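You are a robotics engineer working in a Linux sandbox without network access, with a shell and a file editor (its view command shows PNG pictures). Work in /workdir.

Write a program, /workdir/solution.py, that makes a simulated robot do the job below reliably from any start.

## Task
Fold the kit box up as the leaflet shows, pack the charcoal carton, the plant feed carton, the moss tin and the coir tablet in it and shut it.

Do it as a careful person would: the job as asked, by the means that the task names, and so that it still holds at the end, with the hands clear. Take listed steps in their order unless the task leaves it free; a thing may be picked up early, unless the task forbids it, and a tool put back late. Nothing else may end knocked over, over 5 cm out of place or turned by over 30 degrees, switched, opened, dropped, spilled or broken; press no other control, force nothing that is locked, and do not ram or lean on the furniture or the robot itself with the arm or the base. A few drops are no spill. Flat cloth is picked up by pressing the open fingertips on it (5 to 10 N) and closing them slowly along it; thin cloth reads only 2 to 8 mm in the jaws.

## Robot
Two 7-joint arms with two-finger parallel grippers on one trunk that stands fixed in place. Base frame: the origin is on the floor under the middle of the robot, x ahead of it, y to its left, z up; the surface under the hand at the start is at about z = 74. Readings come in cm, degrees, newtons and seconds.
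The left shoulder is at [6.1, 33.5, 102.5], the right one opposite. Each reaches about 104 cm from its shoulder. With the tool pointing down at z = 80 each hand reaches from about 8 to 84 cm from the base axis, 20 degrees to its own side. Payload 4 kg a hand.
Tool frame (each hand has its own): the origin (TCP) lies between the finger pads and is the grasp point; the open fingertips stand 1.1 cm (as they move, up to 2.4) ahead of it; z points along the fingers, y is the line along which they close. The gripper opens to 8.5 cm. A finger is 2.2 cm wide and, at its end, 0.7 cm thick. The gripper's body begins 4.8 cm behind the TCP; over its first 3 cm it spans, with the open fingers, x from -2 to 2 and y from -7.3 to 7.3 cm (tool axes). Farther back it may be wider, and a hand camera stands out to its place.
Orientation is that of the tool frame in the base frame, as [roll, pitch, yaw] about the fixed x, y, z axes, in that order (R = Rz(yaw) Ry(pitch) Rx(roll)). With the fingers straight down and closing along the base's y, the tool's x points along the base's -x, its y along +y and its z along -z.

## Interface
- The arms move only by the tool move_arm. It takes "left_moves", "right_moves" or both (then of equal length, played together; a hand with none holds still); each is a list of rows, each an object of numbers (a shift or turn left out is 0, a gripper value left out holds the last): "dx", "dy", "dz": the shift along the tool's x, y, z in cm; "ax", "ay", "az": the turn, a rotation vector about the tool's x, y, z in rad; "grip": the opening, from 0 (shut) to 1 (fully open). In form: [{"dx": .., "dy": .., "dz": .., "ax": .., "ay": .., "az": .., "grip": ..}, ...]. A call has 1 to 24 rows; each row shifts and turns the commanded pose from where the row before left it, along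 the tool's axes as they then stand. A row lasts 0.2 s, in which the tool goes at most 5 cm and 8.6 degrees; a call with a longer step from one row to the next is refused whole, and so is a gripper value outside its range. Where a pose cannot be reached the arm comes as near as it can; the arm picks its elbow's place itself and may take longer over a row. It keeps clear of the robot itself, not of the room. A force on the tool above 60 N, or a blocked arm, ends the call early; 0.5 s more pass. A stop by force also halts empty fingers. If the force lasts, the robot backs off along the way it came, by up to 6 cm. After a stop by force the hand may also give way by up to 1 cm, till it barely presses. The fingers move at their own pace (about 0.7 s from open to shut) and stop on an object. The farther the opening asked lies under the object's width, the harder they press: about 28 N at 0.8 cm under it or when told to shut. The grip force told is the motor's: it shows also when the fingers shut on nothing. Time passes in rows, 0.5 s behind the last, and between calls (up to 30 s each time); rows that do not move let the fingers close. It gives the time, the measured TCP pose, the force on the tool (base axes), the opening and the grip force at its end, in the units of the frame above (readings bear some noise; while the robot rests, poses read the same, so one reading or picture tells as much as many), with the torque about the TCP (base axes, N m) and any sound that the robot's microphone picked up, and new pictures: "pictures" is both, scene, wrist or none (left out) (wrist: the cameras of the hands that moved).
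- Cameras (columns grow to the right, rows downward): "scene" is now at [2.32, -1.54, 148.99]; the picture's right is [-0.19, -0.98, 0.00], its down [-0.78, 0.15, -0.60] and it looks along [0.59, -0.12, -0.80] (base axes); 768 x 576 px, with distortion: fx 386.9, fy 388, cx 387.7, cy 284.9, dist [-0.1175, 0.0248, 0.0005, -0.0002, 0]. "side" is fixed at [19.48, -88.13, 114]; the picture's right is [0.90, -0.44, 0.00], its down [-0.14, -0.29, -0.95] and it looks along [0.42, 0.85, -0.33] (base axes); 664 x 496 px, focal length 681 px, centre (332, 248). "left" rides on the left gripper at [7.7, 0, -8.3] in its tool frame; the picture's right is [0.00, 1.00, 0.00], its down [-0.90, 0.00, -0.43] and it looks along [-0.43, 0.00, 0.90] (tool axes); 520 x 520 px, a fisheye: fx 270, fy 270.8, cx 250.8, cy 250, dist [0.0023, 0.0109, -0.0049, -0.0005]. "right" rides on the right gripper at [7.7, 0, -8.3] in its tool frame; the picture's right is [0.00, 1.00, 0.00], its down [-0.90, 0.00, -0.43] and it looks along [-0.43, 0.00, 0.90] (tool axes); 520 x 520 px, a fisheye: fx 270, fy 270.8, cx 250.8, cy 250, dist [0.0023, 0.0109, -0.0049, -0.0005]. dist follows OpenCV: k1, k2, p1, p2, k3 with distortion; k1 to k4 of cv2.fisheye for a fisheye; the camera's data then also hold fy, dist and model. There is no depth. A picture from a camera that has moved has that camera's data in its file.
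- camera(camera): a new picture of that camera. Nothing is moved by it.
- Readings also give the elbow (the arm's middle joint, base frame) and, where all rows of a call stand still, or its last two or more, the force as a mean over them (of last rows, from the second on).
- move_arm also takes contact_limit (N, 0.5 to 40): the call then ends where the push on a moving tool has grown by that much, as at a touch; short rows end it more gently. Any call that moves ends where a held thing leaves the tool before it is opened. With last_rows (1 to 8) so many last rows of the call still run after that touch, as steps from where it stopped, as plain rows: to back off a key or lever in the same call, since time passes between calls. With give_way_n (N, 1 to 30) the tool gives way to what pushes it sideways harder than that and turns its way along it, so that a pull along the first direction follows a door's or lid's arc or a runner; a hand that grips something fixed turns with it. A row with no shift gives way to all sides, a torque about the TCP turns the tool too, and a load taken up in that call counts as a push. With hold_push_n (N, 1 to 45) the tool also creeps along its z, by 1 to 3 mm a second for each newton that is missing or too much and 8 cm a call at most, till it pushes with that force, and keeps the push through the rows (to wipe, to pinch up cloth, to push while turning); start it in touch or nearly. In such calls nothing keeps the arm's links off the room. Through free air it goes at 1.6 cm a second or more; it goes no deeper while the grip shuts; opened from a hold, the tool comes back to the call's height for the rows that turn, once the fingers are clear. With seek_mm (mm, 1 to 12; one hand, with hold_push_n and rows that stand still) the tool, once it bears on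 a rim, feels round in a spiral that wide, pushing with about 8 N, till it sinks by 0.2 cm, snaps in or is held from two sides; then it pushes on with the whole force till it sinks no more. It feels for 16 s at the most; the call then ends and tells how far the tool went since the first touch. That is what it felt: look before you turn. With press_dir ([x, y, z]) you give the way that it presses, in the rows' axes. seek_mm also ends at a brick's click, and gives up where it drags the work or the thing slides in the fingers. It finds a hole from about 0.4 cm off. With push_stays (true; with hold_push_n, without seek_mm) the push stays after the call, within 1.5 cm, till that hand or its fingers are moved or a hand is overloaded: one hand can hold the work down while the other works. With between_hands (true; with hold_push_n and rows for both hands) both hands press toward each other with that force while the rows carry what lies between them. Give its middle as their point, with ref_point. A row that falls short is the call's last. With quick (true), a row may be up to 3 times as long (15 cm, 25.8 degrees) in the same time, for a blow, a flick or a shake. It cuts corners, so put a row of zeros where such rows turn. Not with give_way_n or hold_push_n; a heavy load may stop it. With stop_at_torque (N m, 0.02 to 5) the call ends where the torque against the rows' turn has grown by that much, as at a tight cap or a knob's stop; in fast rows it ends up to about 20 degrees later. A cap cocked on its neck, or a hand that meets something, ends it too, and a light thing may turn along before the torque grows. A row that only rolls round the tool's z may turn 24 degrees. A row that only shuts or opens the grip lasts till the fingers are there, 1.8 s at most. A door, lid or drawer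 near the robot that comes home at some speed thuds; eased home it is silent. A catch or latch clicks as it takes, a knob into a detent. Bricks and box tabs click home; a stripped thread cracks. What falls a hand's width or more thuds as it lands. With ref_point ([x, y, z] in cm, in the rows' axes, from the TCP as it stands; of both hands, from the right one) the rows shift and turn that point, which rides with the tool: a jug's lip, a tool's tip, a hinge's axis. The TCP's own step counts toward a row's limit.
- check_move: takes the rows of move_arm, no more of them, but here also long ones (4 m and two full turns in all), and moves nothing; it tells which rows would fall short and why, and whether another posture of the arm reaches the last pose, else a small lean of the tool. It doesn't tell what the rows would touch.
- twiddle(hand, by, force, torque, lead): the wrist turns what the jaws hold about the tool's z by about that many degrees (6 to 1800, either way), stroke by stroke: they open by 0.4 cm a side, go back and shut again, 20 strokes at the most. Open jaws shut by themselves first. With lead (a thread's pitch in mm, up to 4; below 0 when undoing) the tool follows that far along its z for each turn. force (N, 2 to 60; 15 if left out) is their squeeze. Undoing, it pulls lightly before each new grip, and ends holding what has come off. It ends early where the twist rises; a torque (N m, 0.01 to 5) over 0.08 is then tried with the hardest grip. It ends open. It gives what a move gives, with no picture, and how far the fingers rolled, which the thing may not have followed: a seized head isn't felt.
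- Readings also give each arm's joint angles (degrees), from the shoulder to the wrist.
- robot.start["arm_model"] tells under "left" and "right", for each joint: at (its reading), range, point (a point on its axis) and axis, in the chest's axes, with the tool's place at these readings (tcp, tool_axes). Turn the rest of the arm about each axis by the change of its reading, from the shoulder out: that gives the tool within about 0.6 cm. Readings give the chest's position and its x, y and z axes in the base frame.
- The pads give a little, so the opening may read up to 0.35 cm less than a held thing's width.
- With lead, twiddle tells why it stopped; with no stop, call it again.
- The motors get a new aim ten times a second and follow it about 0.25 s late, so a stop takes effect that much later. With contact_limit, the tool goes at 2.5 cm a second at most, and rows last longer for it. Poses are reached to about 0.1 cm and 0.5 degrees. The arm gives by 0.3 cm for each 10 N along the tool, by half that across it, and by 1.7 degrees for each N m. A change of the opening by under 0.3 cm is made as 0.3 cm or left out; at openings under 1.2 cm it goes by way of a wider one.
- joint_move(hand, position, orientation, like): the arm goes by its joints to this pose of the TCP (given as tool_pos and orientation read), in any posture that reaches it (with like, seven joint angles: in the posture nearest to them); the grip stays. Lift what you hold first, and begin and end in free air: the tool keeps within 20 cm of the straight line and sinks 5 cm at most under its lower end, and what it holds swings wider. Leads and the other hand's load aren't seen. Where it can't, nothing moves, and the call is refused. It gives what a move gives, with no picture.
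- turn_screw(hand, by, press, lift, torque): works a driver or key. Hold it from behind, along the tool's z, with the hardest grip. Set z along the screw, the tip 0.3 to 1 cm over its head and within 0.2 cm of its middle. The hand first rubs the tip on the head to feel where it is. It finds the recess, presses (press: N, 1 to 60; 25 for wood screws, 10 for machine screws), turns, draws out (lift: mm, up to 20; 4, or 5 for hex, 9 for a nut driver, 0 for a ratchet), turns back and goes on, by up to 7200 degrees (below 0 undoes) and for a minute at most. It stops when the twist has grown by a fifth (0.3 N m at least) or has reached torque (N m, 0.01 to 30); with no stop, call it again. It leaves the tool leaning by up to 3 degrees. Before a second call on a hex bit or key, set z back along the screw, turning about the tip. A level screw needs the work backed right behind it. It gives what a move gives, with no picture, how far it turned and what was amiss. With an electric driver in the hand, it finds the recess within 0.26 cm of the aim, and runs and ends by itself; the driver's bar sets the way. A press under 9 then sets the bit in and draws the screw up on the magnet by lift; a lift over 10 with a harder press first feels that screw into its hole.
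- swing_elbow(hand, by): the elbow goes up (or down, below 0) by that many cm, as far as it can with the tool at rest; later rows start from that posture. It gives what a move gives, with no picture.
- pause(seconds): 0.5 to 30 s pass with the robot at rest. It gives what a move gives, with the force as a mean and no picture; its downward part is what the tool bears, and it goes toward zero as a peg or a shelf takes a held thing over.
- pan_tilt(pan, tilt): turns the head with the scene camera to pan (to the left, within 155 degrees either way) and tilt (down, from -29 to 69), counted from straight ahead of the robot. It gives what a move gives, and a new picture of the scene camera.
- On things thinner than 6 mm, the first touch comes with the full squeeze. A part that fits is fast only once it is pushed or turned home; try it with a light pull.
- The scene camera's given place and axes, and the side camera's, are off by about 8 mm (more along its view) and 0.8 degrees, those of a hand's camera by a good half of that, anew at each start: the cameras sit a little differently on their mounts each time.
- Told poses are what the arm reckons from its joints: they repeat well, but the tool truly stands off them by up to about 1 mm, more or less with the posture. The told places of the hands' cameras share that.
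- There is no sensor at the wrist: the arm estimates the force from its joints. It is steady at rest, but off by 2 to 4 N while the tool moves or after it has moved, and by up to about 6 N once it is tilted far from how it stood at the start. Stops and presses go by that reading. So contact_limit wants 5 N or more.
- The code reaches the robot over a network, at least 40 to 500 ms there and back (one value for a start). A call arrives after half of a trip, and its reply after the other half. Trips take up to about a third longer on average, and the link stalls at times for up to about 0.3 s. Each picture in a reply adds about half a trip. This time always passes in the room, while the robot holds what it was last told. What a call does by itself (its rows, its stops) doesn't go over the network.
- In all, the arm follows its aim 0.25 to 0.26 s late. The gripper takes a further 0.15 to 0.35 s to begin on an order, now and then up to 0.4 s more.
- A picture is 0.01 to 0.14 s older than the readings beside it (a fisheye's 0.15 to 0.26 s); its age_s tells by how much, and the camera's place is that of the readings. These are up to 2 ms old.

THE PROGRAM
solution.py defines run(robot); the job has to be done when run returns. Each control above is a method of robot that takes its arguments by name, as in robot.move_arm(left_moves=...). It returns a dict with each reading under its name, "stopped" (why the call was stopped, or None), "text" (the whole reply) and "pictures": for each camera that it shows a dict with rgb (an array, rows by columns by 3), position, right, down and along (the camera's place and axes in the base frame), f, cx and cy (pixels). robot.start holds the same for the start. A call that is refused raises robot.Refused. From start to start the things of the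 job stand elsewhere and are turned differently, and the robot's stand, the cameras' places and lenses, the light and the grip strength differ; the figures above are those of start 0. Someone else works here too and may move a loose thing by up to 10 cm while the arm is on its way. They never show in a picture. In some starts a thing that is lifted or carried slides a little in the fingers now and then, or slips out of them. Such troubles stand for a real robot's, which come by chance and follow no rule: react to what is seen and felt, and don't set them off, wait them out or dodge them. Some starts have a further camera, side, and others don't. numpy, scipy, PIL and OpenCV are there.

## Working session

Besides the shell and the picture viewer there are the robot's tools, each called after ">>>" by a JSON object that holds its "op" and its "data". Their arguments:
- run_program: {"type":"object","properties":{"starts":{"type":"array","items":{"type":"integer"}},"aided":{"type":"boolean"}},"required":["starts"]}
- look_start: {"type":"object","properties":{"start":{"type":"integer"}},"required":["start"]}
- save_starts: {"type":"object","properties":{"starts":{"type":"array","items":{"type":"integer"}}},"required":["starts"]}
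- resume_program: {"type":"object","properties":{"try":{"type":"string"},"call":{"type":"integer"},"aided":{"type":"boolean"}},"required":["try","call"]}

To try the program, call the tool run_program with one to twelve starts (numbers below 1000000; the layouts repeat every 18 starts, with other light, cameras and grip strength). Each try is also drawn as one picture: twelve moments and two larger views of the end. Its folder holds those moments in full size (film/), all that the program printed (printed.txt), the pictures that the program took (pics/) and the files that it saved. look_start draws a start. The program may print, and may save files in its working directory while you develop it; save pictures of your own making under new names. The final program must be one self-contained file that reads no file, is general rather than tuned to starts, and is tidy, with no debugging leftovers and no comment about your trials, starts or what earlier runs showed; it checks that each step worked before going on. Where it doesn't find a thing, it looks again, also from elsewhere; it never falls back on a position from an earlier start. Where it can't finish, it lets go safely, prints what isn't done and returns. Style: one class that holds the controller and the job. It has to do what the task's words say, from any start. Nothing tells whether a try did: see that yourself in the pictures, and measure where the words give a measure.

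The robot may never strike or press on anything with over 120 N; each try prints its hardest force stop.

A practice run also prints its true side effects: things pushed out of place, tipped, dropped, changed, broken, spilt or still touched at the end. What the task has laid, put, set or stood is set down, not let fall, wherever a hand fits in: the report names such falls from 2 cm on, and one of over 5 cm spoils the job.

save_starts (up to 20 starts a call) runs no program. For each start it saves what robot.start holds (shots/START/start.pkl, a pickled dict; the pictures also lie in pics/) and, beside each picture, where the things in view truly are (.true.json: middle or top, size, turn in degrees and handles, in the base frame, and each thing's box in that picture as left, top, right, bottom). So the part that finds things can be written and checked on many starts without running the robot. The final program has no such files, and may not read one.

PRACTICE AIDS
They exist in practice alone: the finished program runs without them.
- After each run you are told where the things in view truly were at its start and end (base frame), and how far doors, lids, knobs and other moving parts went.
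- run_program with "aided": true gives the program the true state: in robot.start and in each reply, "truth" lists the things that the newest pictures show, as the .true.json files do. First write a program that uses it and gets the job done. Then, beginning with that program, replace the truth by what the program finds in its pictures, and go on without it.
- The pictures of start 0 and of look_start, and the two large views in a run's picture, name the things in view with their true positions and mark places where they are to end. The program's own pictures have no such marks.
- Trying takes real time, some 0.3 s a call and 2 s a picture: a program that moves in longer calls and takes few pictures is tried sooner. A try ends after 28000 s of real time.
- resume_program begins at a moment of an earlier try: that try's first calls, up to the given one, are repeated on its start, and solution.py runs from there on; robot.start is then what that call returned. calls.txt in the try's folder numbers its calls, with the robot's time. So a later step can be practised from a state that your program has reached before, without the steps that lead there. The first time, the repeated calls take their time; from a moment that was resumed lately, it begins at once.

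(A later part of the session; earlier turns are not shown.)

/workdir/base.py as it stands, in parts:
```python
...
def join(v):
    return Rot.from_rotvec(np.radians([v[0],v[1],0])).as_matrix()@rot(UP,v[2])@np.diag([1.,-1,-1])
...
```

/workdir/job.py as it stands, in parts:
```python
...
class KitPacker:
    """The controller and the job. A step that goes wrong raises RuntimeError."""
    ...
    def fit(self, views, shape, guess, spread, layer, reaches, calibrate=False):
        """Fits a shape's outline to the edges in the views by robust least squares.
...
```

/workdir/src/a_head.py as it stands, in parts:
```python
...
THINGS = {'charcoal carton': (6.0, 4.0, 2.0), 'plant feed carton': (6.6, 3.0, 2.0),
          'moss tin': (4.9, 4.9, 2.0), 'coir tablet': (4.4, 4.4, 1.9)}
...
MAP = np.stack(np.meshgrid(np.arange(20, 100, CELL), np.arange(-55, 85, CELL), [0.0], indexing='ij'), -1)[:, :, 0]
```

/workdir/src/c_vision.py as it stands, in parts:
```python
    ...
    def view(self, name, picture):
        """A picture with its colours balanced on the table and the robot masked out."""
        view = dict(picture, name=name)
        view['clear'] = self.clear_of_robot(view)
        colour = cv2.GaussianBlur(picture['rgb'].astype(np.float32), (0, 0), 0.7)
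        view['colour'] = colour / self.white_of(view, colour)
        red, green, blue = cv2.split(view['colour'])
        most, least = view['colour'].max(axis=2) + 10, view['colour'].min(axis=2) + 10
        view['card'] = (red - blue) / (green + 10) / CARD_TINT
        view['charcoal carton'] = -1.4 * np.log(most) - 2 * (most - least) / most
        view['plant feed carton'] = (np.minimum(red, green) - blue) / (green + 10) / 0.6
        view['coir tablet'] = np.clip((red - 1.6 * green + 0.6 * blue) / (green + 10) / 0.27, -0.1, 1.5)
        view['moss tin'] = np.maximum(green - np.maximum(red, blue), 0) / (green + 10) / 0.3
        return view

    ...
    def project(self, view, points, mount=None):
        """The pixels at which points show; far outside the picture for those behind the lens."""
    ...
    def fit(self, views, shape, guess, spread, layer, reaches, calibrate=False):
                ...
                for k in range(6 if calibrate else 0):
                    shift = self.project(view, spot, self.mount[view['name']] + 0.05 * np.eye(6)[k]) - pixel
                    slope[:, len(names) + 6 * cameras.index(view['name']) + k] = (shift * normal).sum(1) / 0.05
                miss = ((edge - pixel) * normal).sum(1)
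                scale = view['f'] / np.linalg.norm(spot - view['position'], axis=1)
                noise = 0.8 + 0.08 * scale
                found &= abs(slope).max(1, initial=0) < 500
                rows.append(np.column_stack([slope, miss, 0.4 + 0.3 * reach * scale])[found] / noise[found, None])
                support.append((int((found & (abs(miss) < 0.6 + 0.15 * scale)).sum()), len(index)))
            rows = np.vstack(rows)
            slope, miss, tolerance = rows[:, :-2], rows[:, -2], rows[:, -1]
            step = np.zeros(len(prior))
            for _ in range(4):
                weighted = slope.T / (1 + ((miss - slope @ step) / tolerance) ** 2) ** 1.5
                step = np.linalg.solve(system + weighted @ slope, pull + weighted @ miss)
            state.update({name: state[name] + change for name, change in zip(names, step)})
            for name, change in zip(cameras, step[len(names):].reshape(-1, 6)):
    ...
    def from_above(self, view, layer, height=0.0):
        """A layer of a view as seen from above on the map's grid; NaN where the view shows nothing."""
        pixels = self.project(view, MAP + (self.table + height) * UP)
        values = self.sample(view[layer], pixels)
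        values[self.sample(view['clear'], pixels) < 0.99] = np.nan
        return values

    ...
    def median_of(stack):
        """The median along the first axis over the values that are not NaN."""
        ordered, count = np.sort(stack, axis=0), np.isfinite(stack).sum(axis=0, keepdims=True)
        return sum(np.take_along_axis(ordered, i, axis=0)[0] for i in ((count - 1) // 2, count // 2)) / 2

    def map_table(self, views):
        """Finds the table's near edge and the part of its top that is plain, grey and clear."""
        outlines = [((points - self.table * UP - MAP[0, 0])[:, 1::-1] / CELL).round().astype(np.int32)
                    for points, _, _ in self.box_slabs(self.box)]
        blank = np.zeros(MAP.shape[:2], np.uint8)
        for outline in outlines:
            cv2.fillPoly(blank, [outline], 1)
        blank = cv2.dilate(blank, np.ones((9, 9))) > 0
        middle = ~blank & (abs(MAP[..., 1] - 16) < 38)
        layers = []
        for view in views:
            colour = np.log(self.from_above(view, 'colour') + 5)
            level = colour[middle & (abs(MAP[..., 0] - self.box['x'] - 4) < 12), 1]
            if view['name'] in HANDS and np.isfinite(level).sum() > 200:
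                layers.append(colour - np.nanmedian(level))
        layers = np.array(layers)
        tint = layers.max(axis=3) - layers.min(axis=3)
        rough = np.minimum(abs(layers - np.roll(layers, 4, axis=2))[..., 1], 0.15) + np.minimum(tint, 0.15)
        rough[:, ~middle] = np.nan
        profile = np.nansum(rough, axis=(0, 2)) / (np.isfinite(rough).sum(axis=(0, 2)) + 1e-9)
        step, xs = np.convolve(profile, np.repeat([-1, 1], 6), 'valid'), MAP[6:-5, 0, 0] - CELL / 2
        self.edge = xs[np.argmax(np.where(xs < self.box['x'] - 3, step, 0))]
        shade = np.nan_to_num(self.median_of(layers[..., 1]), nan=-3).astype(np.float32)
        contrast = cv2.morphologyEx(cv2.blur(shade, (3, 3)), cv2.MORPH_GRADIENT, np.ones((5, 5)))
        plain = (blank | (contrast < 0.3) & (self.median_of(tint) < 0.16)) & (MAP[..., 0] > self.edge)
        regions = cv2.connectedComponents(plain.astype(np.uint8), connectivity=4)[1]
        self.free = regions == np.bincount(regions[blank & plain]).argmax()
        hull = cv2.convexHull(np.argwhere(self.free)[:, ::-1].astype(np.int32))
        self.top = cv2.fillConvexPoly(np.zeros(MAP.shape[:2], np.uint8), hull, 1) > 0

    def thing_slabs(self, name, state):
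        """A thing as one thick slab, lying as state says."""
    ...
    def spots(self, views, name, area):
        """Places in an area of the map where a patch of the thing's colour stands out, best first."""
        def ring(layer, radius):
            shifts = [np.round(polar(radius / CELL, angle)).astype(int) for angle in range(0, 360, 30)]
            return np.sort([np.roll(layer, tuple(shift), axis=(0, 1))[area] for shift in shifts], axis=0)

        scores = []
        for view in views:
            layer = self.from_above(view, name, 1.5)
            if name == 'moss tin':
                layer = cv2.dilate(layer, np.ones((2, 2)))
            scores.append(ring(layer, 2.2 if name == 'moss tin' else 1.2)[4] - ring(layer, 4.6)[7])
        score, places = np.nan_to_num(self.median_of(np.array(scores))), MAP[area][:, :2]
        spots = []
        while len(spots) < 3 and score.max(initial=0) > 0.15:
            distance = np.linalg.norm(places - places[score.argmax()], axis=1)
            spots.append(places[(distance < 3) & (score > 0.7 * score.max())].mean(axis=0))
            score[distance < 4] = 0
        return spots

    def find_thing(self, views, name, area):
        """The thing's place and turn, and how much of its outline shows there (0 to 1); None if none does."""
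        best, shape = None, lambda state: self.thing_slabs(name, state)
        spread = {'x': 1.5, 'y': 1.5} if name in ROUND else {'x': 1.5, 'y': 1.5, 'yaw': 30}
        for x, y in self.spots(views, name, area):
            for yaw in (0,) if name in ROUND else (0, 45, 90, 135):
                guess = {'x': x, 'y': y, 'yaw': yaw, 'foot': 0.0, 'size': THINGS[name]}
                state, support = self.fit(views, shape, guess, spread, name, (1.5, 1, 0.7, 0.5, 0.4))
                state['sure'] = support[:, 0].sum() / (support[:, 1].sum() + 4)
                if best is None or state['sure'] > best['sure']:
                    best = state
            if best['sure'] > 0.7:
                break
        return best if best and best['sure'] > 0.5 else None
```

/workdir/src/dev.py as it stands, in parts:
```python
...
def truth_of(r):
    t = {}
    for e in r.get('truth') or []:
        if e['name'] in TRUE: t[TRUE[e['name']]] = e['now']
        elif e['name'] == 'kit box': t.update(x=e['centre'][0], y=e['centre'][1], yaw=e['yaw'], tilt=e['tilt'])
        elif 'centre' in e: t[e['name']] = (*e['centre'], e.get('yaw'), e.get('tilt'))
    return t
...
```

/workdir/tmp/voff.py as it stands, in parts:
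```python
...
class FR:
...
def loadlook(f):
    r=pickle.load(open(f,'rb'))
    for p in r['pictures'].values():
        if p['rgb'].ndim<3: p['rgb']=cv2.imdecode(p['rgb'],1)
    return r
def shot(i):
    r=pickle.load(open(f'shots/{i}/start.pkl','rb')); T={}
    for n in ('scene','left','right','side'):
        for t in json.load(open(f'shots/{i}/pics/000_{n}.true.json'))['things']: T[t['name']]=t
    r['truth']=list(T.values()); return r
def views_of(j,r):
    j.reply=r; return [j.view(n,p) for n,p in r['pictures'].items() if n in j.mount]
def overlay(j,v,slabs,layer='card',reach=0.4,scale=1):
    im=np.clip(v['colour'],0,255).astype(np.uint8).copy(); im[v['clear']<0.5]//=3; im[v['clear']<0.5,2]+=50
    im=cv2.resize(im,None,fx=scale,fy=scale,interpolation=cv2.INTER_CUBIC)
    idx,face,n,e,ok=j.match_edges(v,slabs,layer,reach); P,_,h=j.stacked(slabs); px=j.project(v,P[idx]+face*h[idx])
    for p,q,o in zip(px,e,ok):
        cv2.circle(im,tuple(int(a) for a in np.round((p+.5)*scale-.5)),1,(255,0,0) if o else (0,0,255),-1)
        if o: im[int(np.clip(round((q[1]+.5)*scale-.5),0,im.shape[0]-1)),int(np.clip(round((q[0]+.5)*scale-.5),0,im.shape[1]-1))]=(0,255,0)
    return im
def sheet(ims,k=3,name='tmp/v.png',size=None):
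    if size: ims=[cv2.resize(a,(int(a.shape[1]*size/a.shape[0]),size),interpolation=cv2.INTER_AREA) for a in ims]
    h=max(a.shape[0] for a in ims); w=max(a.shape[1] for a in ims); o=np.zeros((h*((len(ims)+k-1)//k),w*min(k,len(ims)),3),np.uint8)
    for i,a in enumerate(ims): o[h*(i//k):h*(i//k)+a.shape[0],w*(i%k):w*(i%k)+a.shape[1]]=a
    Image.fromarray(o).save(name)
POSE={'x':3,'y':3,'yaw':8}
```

View /workdir/tmp/v.png

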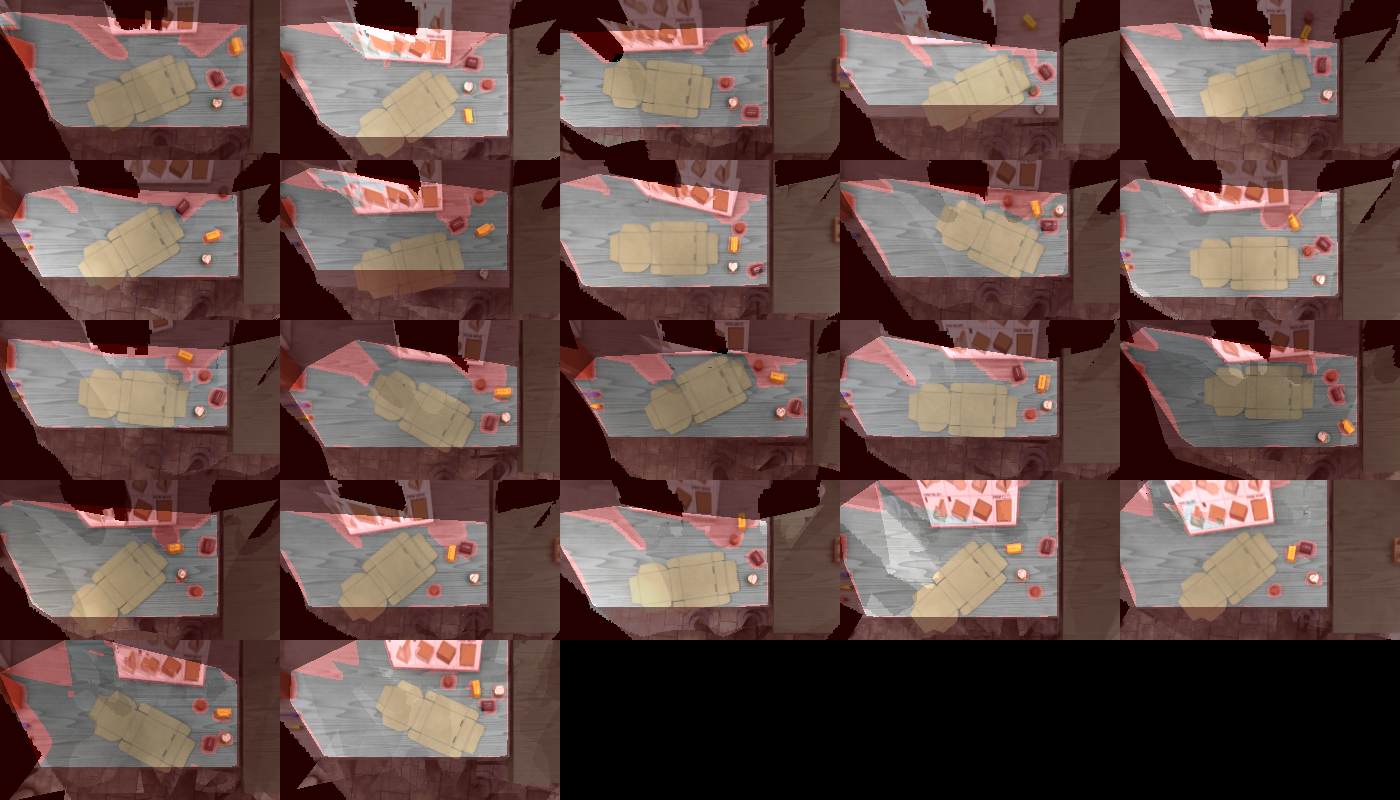

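```bash
cd /workdir && cat > tmp/t7.py <<'EOF'
exec(open('/workdir/tmp/voff.py').read())
ims=[]
for s,n in ((33,'coir tablet'),(34,'charcoal carton'),(29,'moss tin')):
    L=[loadlook(f) for f in sorted(glob.glob(f'runs/029_start{s}/look_*.pkl'))]
    j=KitPacker(FR(L[0])); t=truth_of(L[0]); vs=sum((views_of(j,r) for r in L[:3]),[])
    j.box.update({k:t[k] for k in POSE})
    j.box,sup=j.fit(vs,j.box_slabs,j.box,POSE,'card',(2,1.5,1,0.6,0.4,0.4,.4),calibrate=True)
    j.map_table(vs); print(n,t[n],np.round(j.spots(vs,n,j.top),1).tolist())
    g={'x':t[n][0],'y':t[n][1],'yaw':t[n][3],'foot':0,'size':THINGS[n]}; sh=lambda s:j.thing_slabs(n,s)
    f,sup=j.fit(vs,sh,g,{'x':1,'y':1},n,(1,.5,.4)); print(sup.tolist())
    for v in vs:
        if v['name']=='left': continue
        p=j.project(v,np.array(t[n][:3])); w=dict(v); a=v[n]; c=cv2.getRectSubPix(a,(60,60),tuple(map(float,p))); w['colour']=np.dstack([(a-np.median(c))*150+70]*3)
        ims.append(cv2.getRectSubPix(overlay(j,w,sh(f),n,scale=4),(240,240),tuple(map(float,p*4))))
sheet(ims,6)
EOF
python3 tmp/t7.py
```

```text
coir tablet (43.9, -12.7, 74.9, 28.0, 0) [[68.2, 83.4], [64.0, 83.2], [60.8, 83.0]]
[[27, 30], [30, 30], [22, 30], [30, 30], [27, 30], [0, 0], [27, 30], [30, 30], [11, 11]]
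charcoal carton (64.8, -8.3, 75.0, 76.0, 0) [[63.8, -6.8], [73.4, 18.9], [72.5, 26.8]]
[[44, 44], [42, 44], [40, 40], [44, 44], [44, 44], [0, 0], [44, 44], [44, 44], [0, 0]]
moss tin (49.8, -27.7, 75.0, 14.0, 0) [[50.0, -27.2]]
[[18, 30], [17, 30], [7, 30], [19, 30], [30, 30], [0, 0], [19, 30], [27, 30], [5, 11]]
```

View /workdir/tmp/v.png

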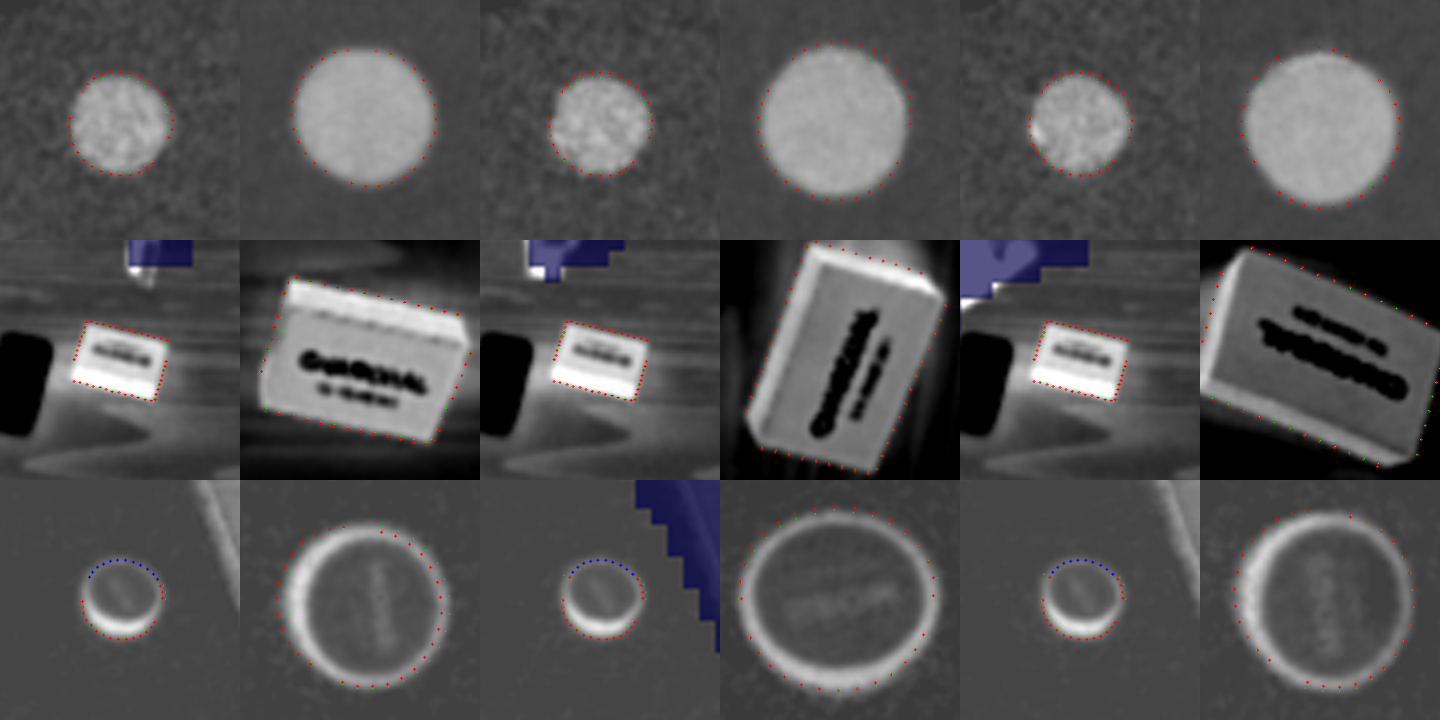

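```bash
cd /workdir && python3 - <<'EOF'
p='src/c_vision.py'; s=open(p).read()
s=s.replace("""        view['coir tablet'] = np.clip((red - 1.6 * green + 0.6 * blue) / (green + 10) / 0.27, -0.1, 1.5)
""","""        brown = (red - 1.6 * green + 0.6 * blue) / (green + 10) / 0.27
        view['coir tablet'] = np.maximum(np.minimum(brown, 4 - 1.5 * brown), -0.1)
""")
s=s.replace("""            layer = self.from_above(view, name, 1.5)
            if name == 'moss tin':
                layer = cv2.dilate(layer, np.ones((2, 2)))
            scores.append(ring(layer, 2.2 if name == 'moss tin' else 1.2)[4] - ring(layer, 4.6)[7])
""","""            layer = self.from_above(view, name, 1.5)
            filled = cv2.morphologyEx(np.nan_to_num(layer, nan=-9), cv2.MORPH_CLOSE,
                                      np.ones((9, 9) if name == 'moss tin' else (5, 5)))
            scores.append(ring(filled + 0 * layer, 1.3)[2] - ring(layer, 4.6)[7])
""")
s=s.replace("""        best, shape = None, lambda state""","""        found, shape = [], lambda state""")
s=s.replace("""(1.5, 1, 0.7, 0.5, 0.4))
                state['sure'] = support[:, 0].sum() / (support[:, 1].sum() + 4)
                if best is None or state['sure'] > best['sure']:
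                    best = state
            if best['sure'] > 0.7:
                break
        return best if best and best['sure'] > 0.5 else None
""","""(2, 1.5, 1, 0.7, 0.5, 0.4))
                found.append({**state, 'sure': support[:, 0].sum() / (support[:, 1].sum() + 4)})
        return max((state for state in found if state['sure'] > 0.55), key=lambda state: state['sure'], default=None)
""")
s=s.replace("abs(miss) < 0.6 + 0.15 * scale","abs(miss) < 0.9 + 0.2 * scale")
s=s.replace("""        self.top = cv2.fillConvexPoly(np.zeros(MAP.shape[:2], np.uint8), hull, 1) > 0
""","""        self.top = (cv2.fillConvexPoly(np.zeros(MAP.shape[:2], np.uint8), hull, 1)
                    & cv2.dilate(self.free.astype(np.uint8), np.ones((25, 25)))) > 0
""")
s=s.replace("""        rough[:, ~middle] = np.nan
        profile = np.nansum(rough, axis=(0, 2)) / (np.isfinite(rough).sum(axis=(0, 2)) + 1e-9)
""","""        rough[:, ~middle] = np.nan
        profile = np.nan_to_num(self.median_of(np.hstack(rough).T), nan=0.1)
""")
open(p,'w').write(s)
EOF
python3 tmp/t6.py
```

```text
0 edge 36.25 | -0.1 +0.0 -1 s0.96 | +0.0 -0.1 -0 s0.96 | +0.0 +0.2 +0 s0.67 | -0.1 +0.0 +0 s0.96 0.7
1 edge 31.25 | +0.1 -0.0 +0 s0.96 | +0.0 +0.1 -0 s0.80 | +0.2 +0.2 +0 s0.60 | +0.1 -0.1 +0 s0.94 0.7
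2 edge 36.25 | +0.2 -0.0 +0 s0.83 | +0.3 -0.1 +0 s0.96 | +0.2 +0.0 +0 s0.77 | +0.1 +0.0 +0 s0.95 0.7
3 edge 40.75 | -0.1 +0.0 -0 s0.97 | None | -0.1 +0.2 +0 s0.67 | -0.1 +0.1 +0 s0.95 0.7
4 edge 41.25 | -0.0 +0.1 +0 s0.96 | +0.5 +0.1 -1 s0.92 | +0.2 +0.1 +0 s0.70 | None 0.6
5 edge 40.75 | -0.2 +0.0 -2 s0.91 | -0.0 -0.0 -1 s0.96 | -0.0 -0.0 +0 s0.69 | None 0.7
6 edge 44.75 | -0.0 -0.1 -1 s0.96 | +0.0 -0.1 -1 s0.97 | None | +0.3 -0.1 +0 s0.69 0.6
7 edge 36.25 | +0.0 -0.0 +0 s0.81 | +0.1 -0.0 +1 s0.97 | +0.2 +0.1 +0 s0.71 | +0.4 +0.2 +0 s0.71 0.7
8 edge 41.25 | +0.1 -0.0 -1 s0.97 | +0.1 -0.0 -0 s0.96 | None | -0.1 -0.2 +0 s0.65 0.6
9 edge 31.25 | -0.2 +0.0 -0 s0.93 | +0.0 -0.1 -1 s0.95 | -0.0 +0.0 +0 s0.68 | -0.0 +0.1 +0 s0.94 0.7
10 edge 45.75 | -0.1 +0.0 -0 s0.97 | +0.1 +0.1 -0 s0.92 | +0.1 +0.1 +0 s0.76 | +0.3 -0.0 +0 s0.72 0.7
11 edge 35.75 | +0.1 +0.0 -0 s0.94 | +0.1 +0.2 +0 s0.96 | +0.3 +0.2 +0 s0.70 | +0.3 +0.2 +0 s0.90 0.7
12 edge 41.25 | -0.3 +0.2 -0 s0.78 | -0.2 -0.1 -0 s0.96 | -0.1 +0.2 +0 s0.68 | -0.3 +0.0 +0 s0.88 0.6
13 edge 41.25 | +0.1 +0.0 +0 s0.94 | +0.0 -0.0 -1 s0.97 | +0.2 -0.1 +0 s0.65 | +0.0 +0.0 +0 s0.96 0.7
14 edge 36.25 | +0.0 +0.2 +1 s0.85 | +0.2 +0.1 +0 s0.96 | +0.2 +0.1 +0 s0.82 | +0.2 +0.2 +0 s0.90 0.6
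15 edge 31.25 | -0.1 +0.0 -1 s0.96 | -0.0 -0.1 +0 s0.96 | +0.2 -0.0 +0 s0.83 | -0.1 +0.0 +0 s0.96 0.7
16 edge 36.25 | +0.2 +0.1 -0 s0.92 | +0.2 +0.0 +0 s0.97 | +0.2 -0.0 +0 s0.72 | +0.0 +0.1 +0 s0.96 0.6
17 edge 36.25 | +0.1 +0.0 +1 s0.85 | +0.2 +0.0 +1 s0.93 | +0.2 -0.0 +0 s0.69 | +0.4 +0.0 +0 s0.69 0.6
33 edge 31.25 | -0.2 +0.1 -0 s0.99 | -0.2 +0.0 +0 s0.98 | -0.0 -0.0 +0 s0.82 | -0.2 +0.0 +0 s0.98 1.5
34 edge 36.25 | +0.1 +0.0 +0 s0.99 | +0.1 -0.0 -0 s0.97 | +0.1 -0.1 +0 s0.66 | +0.1 -0.0 +0 s0.98 1.5
29 edge 36.25 | +0.0 +0.1 -0 s0.86 | +0.0 +0.1 +0 s0.99 | +0.1 -0.1 +0 s0.76 | +0.1 +0.1 +0 s0.92 1.5
26 edge 41.25 | +0.0 -0.0 -0 s0.89 | +0.1 -0.0 -0 s0.98 | +0.3 -0.1 +0 s0.68 | +0.2 +0.1 +0 s0.98 1.5
```

```bash
cd /workdir && sed -i 's/^        step, xs = np.convolve(profile/        self._p=profile,np.isfinite(rough).sum(axis=(0,2))\n&/' src/c_vision.py && cat > tmp/t8.py <<'EOF'
exec(open('/workdir/tmp/voff.py').read())
for i in (6,3,11,10):
    r=shot(i); j=KitPacker(FR(r)); vs=views_of(j,r); t=truth_of(r); j.box.update({k:t[k] for k in POSE})
    j.map_table(vs); print(i,j.edge); print(' '.join(f'{x:.0f}:{a*100:.0f}/{n}' for x,a,n in list(zip(MAP[:,0,0],*j._p))[16:72:2]))
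EOF
python3 tmp/t8.py; sed -i '/self._p=profile/d' src/c_vision.py
```

```text
6 44.75
28:15/221 29:16/218 30:14/217 31:15/180 32:16/156 33:14/130 34:14/113 35:12/97 36:4/82 37:3/78 38:4/74 39:5/73 40:8/73 41:12/72 42:15/68 43:16/57 44:14/55 45:5/55 46:4/55 47:2/55 48:2/55 49:3/57 50:2/63 51:3/65 52:3/70 53:3/70 54:3/70 55:4/73
3 40.75
28:17/222 29:15/226 30:14/228 31:13/231 32:16/223 33:13/218 34:15/214 35:15/194 36:14/189 37:16/160 38:16/147 39:16/139 40:15/128 41:7/117 42:4/108 43:5/97 44:10/86 45:13/78 46:14/69 47:10/63 48:5/61 49:2/61 50:2/61 51:2/63 52:3/67 53:3/67 54:2/59 55:3/57
11 36.25
28:17/200 29:17/204 30:18/207 31:18/210 32:20/180 33:20/150 34:20/141 35:19/132 36:16/126 37:4/120 38:3/115 39:2/109 40:2/102 41:3/98 42:2/92 43:3/85 44:3/83 45:3/78 46:2/78 47:3/70 48:3/66 49:7/62 50:6/58 51:4/55 52:2/60 53:2/62 54:3/62 55:2/62
10 46.25
28:17/205 29:18/214 30:19/222 31:19/226 32:18/229 33:17/232 34:16/234 35:14/237 36:15/240 37:17/241 38:16/241 39:17/241 40:17/242 41:17/243 42:16/243 43:16/244 44:18/219 45:16/168 46:10/134 47:3/120 48:3/119 49:3/71 50:3/69 51:4/67 52:7/66 53:8/66 54:7/65 55:8/60
```

```bash
cd /workdir && python3 - <<'EOF'
p='src/c_vision.py'; s=open(p).read()
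s=s.replace("""        self.edge = xs[np.argmax(np.where(xs < self.box['x'] - 3, step, 0))]
""","""        first = np.argmax(step > 0.7 * step[xs < self.box['x']].max())
        self.edge = xs[first + step[first:first + 4].argmax()]
""")
open(p,'w').write(s)
EOF
python3 tmp/t6.py | cut -c1-14 | tr '\n' ' '; echo
grep -A1 -E "crack|swing|back:|lift|raise|release|B up|B over|V 1[0-9]*:" runs/021_start27/log.txt | grep -v '^--' | sed -E "s/ [A-Z]+=-?[01]\b//g; s/ box .*//" | cut -c1-130 | awk 'NR%2==1{a=$0} NR%2==0{print substr(a,1,75) " >>" $0}' | sed 's/      //' | head -50; ls runs/027_start27/pics | head -12
```

```text
0 edge 36.25 | 1 edge 31.25 | 2 edge 36.25 | 3 edge 40.75 | 4 edge 41.25 | 5 edge 40.75 | 6 edge 36.25 | 7 edge 36.25 | 8 edge 41.25 | 9 edge 31.25 | 10 edge 45.75  11 edge 35.75  12 edge 41.25  13 edge 41.25  14 edge 36.25  15 edge 31.25  16 edge 36.25  17 edge 36.25  33 edge 31.25  34 edge 36.25  29 edge 36.25  26 edge 41.25  
27s crack: L [9.4, 4.14, 2.98] w5.3 e0.77/1 Fl[12, 0, 2] Fr[-2, 0, 40] >> RS=33
31s swing: L [5.79, 3.91, 4.21] w5.1 e0.22/1 Fl[3, -2, 2] Fr[-2, 0, 40] >>34s over: L [2.76, 3.88, 2.78] w5.2 e0.62/1 Fl[4, 0, 11] Fr[-1, 0, 40]
46s back: L [8.27, 3.96, 2.83] w5.0 e0.10/0 Fl[0, -1, 2] Fr[-2, 0, 40] >> RBE=-33 RFE=-33 RS=92
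59s crack: L [-9.86, 4.21, 2.48] w5.3 e1.01/2 Fl[-13, 1, 2] Fr[0, 1, 39] >> LS=28 RFE=-33 RS=92
63s swing: L [-5.9, 3.99, 4.07] w5.1 e0.23/1 Fl[-6, -1, 2] Fr[0, 1, 39] >>66s over: L [-2.5, 3.99, 2.83] w5.2 e0.59/0 Fl[-5, -1, 12] Fr[0, 1, 39]
77s back: L [-8.32, 4.0, 2.89] w5.0 e0.04/0 Fl[0, -1, 0] Fr[0, 1, 39] >> LBE=-30 LFE=-30 LS=91 RBE=-33 RFE=-33 RS=92
110s ear back: Fl[2, -3, 40] R [-3.93, -8.61, 2.99] w0.6 e0.07/0 Fr[0, 1, 2 >>112s ear off: Fl[2, -3, 41] R [-3.9, -8.63, 7.5] w2.0 e0.05/0 Fr[0, 0, 0]
134s ear back: Fl[1, -2, 41] R [4.08, -8.7, 2.93] w0.7 e0.16/1 Fr[0, 1, 1] >>136s ear off: Fl[2, -2, 41] R [3.95, -8.74, 7.44] w2.0 e0.08/0 Fr[0, 1, 1]
166s ear back: L [3.93, 8.71, 3.07] w0.5 e0.07/0 Fl[0, -1, 1] Fr[-2, 1, 41] >>168s ear off: L [3.95, 8.77, 7.61] w2.0 e0.14/0 Fl[-1, -2, 1] Fr[-2, 1, 40]
190s ear back: L [-3.98, 8.76, 2.99] w0.6 e0.09/0 Fl[-1, -2, 1] Fr[-2, 1, 4 >>192s ear off: L [-3.9, 8.75, 7.43] w2.0 e0.09/0 Fl[-2, -1, 1] Fr[-1, 1, 40]
211s lift: Fl[4, -2, 39] R [-4.8, -17.49, 3.26] w5.2 e1.29/1 Fr[-9, -2, -4] >> FW=20 LBE=85 LFE=84 LS=85 RBE=84 RFE=84 RS=86
214s lift: Fl[5, -2, 39] R [-4.79, -15.91, 6.09] w5.1 e1.31/1 Fr[-9, -3, -2 >> FW=37 LBE=85 LFE=84 LS=85 RBE=84 RFE=84 RS=86 WT=2
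224s raise: Fl[4, -2, 40] R [-0.97, -6.57, 10.68] w5.0 e0.12/0 Fr[0, 0, 0] >> FW=86 IW=6 LBE=85 LFE=89 LS=85 RBE=84 RFE=89 RS=86 WT=6
229s release: Fl[4, 0, 40] R [-1.06, -20.62, 6.89] w4.9 e0.15/0 Fr[0, 2, -1 >> FW=45 LBE=85 LFE=84 LS=85 RBE=84 RFE=84 RS=86
231s B up: Fl[4, -1, 39] R [-1.02, -10.62, 6.49] w5.5 e0.12/0 Fr[0, -3, -1] >> FW=90 IW=3 LBE=85 LFE=90 LS=85 RBE=84 RFE=90 RS=85 WT=4
234s B over: Fl[4, -1, 40] R [-0.99, -6.9, 4.16] w5.7 e0.20/1 Fr[0, -2, 4] >> FW=91 IW=13 LBE=85 LFE=97 LS=86 RBE=84 RFE=97 RS=86 WT=67
236s V 105: Fl[4, -1, 39] R [-0.98, -6.89, 3.79] w5.2 e0.29/1 Fr[-1, -3, 5] >> FW=91 IW=16 LBE=85 LFE=98 LS=88 RBE=84 RFE=98 RS=88 WT=78
237s V 120: Fl[4, -1, 39] R [-0.97, -6.92, 3.14] w4.3 e0.15/0 Fr[0, -1, 4] >> FW=91 IW=21 LBE=85 LFE=93 LS=89 RBE=84 RFE=93 RS=89 WT=90
239s V 135: Fl[4, -1, 39] R [-0.98, -6.99, 2.8] w3.6 e0.29/0 Fr[-2, 1, 3] >> FW=90 IW=26 LBE=85 LFE=91 LS=90 RBE=84 RFE=91 RS=90 WT=98
240s V 150: Fl[3, -1, 40] R [-1.02, -7.35, 2.57] w2.8 e0.32/0 Fr[2, 0, -2]  >> FW=90 IW=42 LBE=85 LFE=90 LS=90 RBE=84 RFE=90 RS=90 WT=98
242s V 150: Fl[4, -1, 40] R [-1.03, -7.41, 2.55] w2.8 e0.27/0 Fr[3, 1, -2]  >> FW=88 IW=45 LBE=85 LFE=90 LS=90 RBE=84 RFE=90 RS=90 WT=96
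243s V 165: Fl[4, -1, 39] R [-1.03, -7.81, 2.28] w2.0 e0.22/0 Fr[1, 0, 4] >> FW=89 IW=62 LBE=85 LFE=90 LS=90 RBE=84 RFE=90 RS=90 WT=97
245s V 180: Fl[4, -1, 40] R [-1.04, -7.83, 2.35] w2.0 e0.59/1 Fr[0, 5, 6] >> FW=89 IW=62 LBE=85 LFE=90 LS=90 RBE=84 RFE=90 RS=90 WT=97
210_scene.json
210_scene.png
212_right.json
212_right.png
212_scene.json
212_scene.png
221_scene.json
221_scene.png
222_right.json
222_right.png
222_scene.json
222_scene.png
```

```bash
cd /workdir && sed -E "s/ [A-Z]+=-?[01]\b//g" runs/023_start27/log.txt | cut -c1-150 | tail -32; grep -n "def run" -A22 runs/023_start27/solution.py | tail -24;  grep -n "def run" -A8 runs/025_start27/solution.py | tail -10; grep -n "def run" -A8 runs/026_start27/solution.py | tail -10; sed -E "s/ [A-Z]+=-?[01]\b//g; s/ (L[BF]E|R[BF]E|[LR]S|IW|WT|FW)=[0-9]+//g" runs/027_start27/log.txt | cut -c1-140 | head -60
```

```text
277s press 34: Fl[2, -2, 39] R [-1.03, -8.09, 5.31] w0.0 e0.05/0 Fr[-8, -8, 34]
       FW=91 IW=86 LBE=85 LS=90 RBE=84 RFE=90 RS=90 WT=94 box [0.0, 0.0, 0.1] y0.0 t0
[]
time: 276.6
left_tool_pos: [47.28, 15.03, 76.38]
left_orientation: [149.2, -1.0, -1.2]
left_ft_force: [2.3, -1.8, 38.8]
left_mean force: [2.55, -1.86, 38.7]
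left_still pressing with: 38
left_moment: [-0.48, -0.29, 0.31]
left_grip_width: 0.0
left_gripper_force: 17.9
left_joint angles: [-15.2, 49.1, -26.1, 112.7, -30.8, 22.6, 27.7]
left_elbow: [36.29, 41.82, 130.32]
right_tool_pos: [46.26, 6.0, 81.73]
right_orientation: [-179.7, -0.3, 0.0]
right_ft_force: [-7.8, -7.9, 33.7]
right_mean force: [-7.54, -7.59, 32.55]
right_moment: [-0.14, 0.29, 0.23]
right_grip_width: 0.0
right_gripper_force: 14.0
right_joint angles: [52.5, 47.1, 15.5, 80.2, -14.0, 54.2, -33.5]
right_elbow: [25.3, -8.81, 131.01]
right joints allow a turn about the tool's z of: [170.0, -260.0]
chest position: [-0.12, -0.03, 102.48]
chest axes: [[1.0, 0.0, 0.0012], [0.0, 1.0, 0.0005], [-0.0012, -0.0005, 1.0]]
head pan, tilt: [11.0, 58.1]
['stopped', 'text', 'time', 'left_tool_pos', 'left_orientation', 'left_ft_force', 'left_mean force', 'left_still pressing with', 'left_moment', 'left_
278s up: Fl[2, -2, 40] R [-0.98, -8.23, 11.32] w0.0 e1.99/0 Fr[-1, 1, 0]
       FW=90 IW=86 LBE=85 LS=90 RBE=84 RFE=90 RS=90 WT=93 box [0.0, 0.1, 0.1] y0.0 t0
283s : Fl[2, -2, 40] R [-1.0, -8.24, 11.33] w0.0 e1.99/0 Fr[-1, 1, 1]
       FW=90 IW=86 LBE=85 LS=90 RBE=84 RFE=90 RS=90 WT=93 box [0.0, 0.1, 0.1] y0.0 t0
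223:def run(robot):
224-    d=Dev(robot); d.setbox(); h='right'; d.angles()
225-    R0=frame([1,0,0])
226-    f=lambda v,z,w=0: d.at([-1,v,z],R0,w)
227-    d.go(h,[f(-8.2,7)]*4,w=0,tag='above')
228-    d.go(h,[f(-8.2,5.7)]*2,step=1,tag='down',pictures='scene')
229-    for n in (5,10,16,24,34):
230-        d.push(h,[d.cmd[h]]*6,n,-UP,tag=f'press {n}',pictures='scene'); d.sync(h)
231-        say([l for l in d.r['text'].split('\n') if 'click' in l or 'sound' in l or 'hear' in l])
232-    say(d.r['text']); say(list(d.r.keys()))
233-    p,R=d.cmd[h]; d.go(h,(p+8*UP,R),tag='up',pictures='both')
234-    d.wait(3); d.go(h,d.cmd[h],pictures='scene')
309:def run(robot):
310-    d=Dev(robot); d.setbox(); d.angles(); d.grip['right']=0; wing2(d,1,33,100); flapfold(d,33,122); shut(d,32)
356:def run(robot):
357-    d=Dev(robot); d.setbox(); d.angles(); overfold(d,160,172); shut2(d,30)
       BW=30 LLW=92 LF=70 RLW=96 box [0.0, 1.2, 4.4] y0.0 t30
419s : L [0.03, 40.02, 21.91] w0.0 e0.10/0 Fl[0, -3, 1] Fr[-2, 1, 33]
423s lid up: Fl[-1, -2, 0] R [-0.37, 4.46, 11.36] w0.0 e3.03/2 Fr[0, 0, -2]
       BW=30 box [-0.2, -0.7, 0.1] y0.0 t0
425s R top: Fl[-1, -2, 1] R [0.03, -7.76, 6.18] w0.0 e0.06/0 Fr[-1, 0, -1]
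427s hold: Fl[-1, -2, 2] R [-0.04, -7.91, 5.66] w0.0 e0.55/1 Fr[1, 1, 15]
431s : L [0.08, 33.34, 8.27] w3.6 e0.08/0 Fl[-1, -1, 4] Fr[1, 1, 15]
434s push up: L [-0.07, 9.27, 5.68] w3.6 e0.11/0 Fl[-3, 1, 4] Fr[1, 1, 16]
436s cup (118, 2.6): L [-0.05, 8.46, 5.64] w4.1 e0.33/0 Fl[-1, 6, 4] Fr[1, -1, 16]
438s cup (128, 4.5): L [-0.0, 7.52, 6.22] w6.1 e0.17/1 Fl[-1, 3, 4] Fr[1, -3, 15]
439s cup (138, 6): L [-0.06, 6.71, 6.54] w7.6 e0.16/0 Fl[-2, 2, 2] Fr[1, -3, 16]
440s cup (148, 7): L [-0.04, 5.84, 6.4] w8.1 e0.08/0 Fl[-1, 1, 2] Fr[2, -1, 16]
441s cup (160, 7.3, 0.3): L [-0.07, 5.44, 5.82] w8.2 e0.11/0 Fl[-2, 2, 6] Fr[3, 0, 16]
       BW=90 LID=68 LF=69 box [0.0, -0.1, 0.1] y0.0 t0
444s R out: Fl[-1, -1, 2] R [-0.26, -13.05, 6.0] w0.0 e0.93/1 Fr[1, 0, -2]
       BW=90 LLW=92 LID=69 LF=65 box [0.0, -0.6, 0.1] y-1.0 t0
448s flap in: Fl[-1, 2, 3] R [0.04, -6.39, 8.41] w0.0 e0.19/0 Fr[1, -4, -2]
       BW=86 LID=75 LF=118 RLW=96 box [0.0, -0.1, 0.1] y-1.0 t0
450s tuck: L [-0.01, 5.25, 5.25] w8.2 e0.07/0 Fl[-2, 1, 4] R [-0.01, -7.1, 6.39] w0.0 e0.10/0 Fr[-1, -2, -1]
       BW=87 LID=81 LF=107 RLW=96 box [0.0, 0.0, 0.1] y-1.0 t0
451s tuck: L [0.01, 5.19, 5.17] w8.3 e0.13/1 Fl[-1, 2, 5] R [-0.07, -7.38, 6.35] w0.0 e0.08/0 Fr[-1, -2, -2]
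       BW=87 LID=84 LF=98 RLW=96 box [0.0, 0.0, 0.1] y-1.0 t0
454s R over: Fl[-1, 0, 1] R [-0.0, -4.96, 10.38] w0.0 e0.04/0 Fr[-1, 0, 0]
       BW=87 LLW=92 LID=86 LF=91 RLW=96 box [0.0, -0.5, 0.1] y-1.0 t0
458s press: Fl[-1, -1, 0] R [0.01, -5.06, 5.4] w0.0 e0.07/0 Fr[0, 1, 0]
       BW=88 LID=94 LF=86 RLW=96 box [0.0, -0.5, 0.1] y-1.0 t0
468s L off: L [-0.03, 13.09, 16.0] w8.3 e0.09/0 Fl[0, -1, 2] Fr[0, 1, 0]
       LLW=92 LID=94 LF=86 RLW=96 box [0.0, -0.5, 0.1] y-1.0 t0
470s R off: Fl[0, -1, 2] R [-0.04, -5.07, 7.39] w0.0 e0.08/0 Fr[-2, 0, -1]
       LLW=92 LID=94 LF=86 RLW=96 box [0.0, -0.5, 0.1] y-1.0 t0
471s R off: Fl[0, -1, 1] R [0.07, -7.99, 14.49] w0.0 e0.16/0 Fr[-1, 0, -2]
       BW=88 LID=94 LF=86 RLW=96 box [0.0, -0.5, 0.1] y-1.0 t0
481s : Fl[0, -1, 1] R [-0.02, -8.01, 14.39] w0.0 e0.05/0 Fr[-1, 0, -2]
       BW=88 LID=94 LF=86 RLW=96 box [0.0, -0.5, 0.1] y-1.0 t0
491s : Fl[0, -1, 1] R [-0.02, -8.01, 14.39] w0.0 e0.05/0 Fr[-1, 0, -2]
       BW=88 LID=94 LF=86 RLW=96 box [0.0, -0.5, 0.1] y-1.0 t0
501s : Fl[0, 0, 1] R [-0.02, -8.01, 14.39] w0.0 e0.05/0 Fr[-1, 0, -2]
       BW=88 LID=94 LF=86 RLW=96 box [0.0, -0.5, 0.1] y-1.0 t0
```

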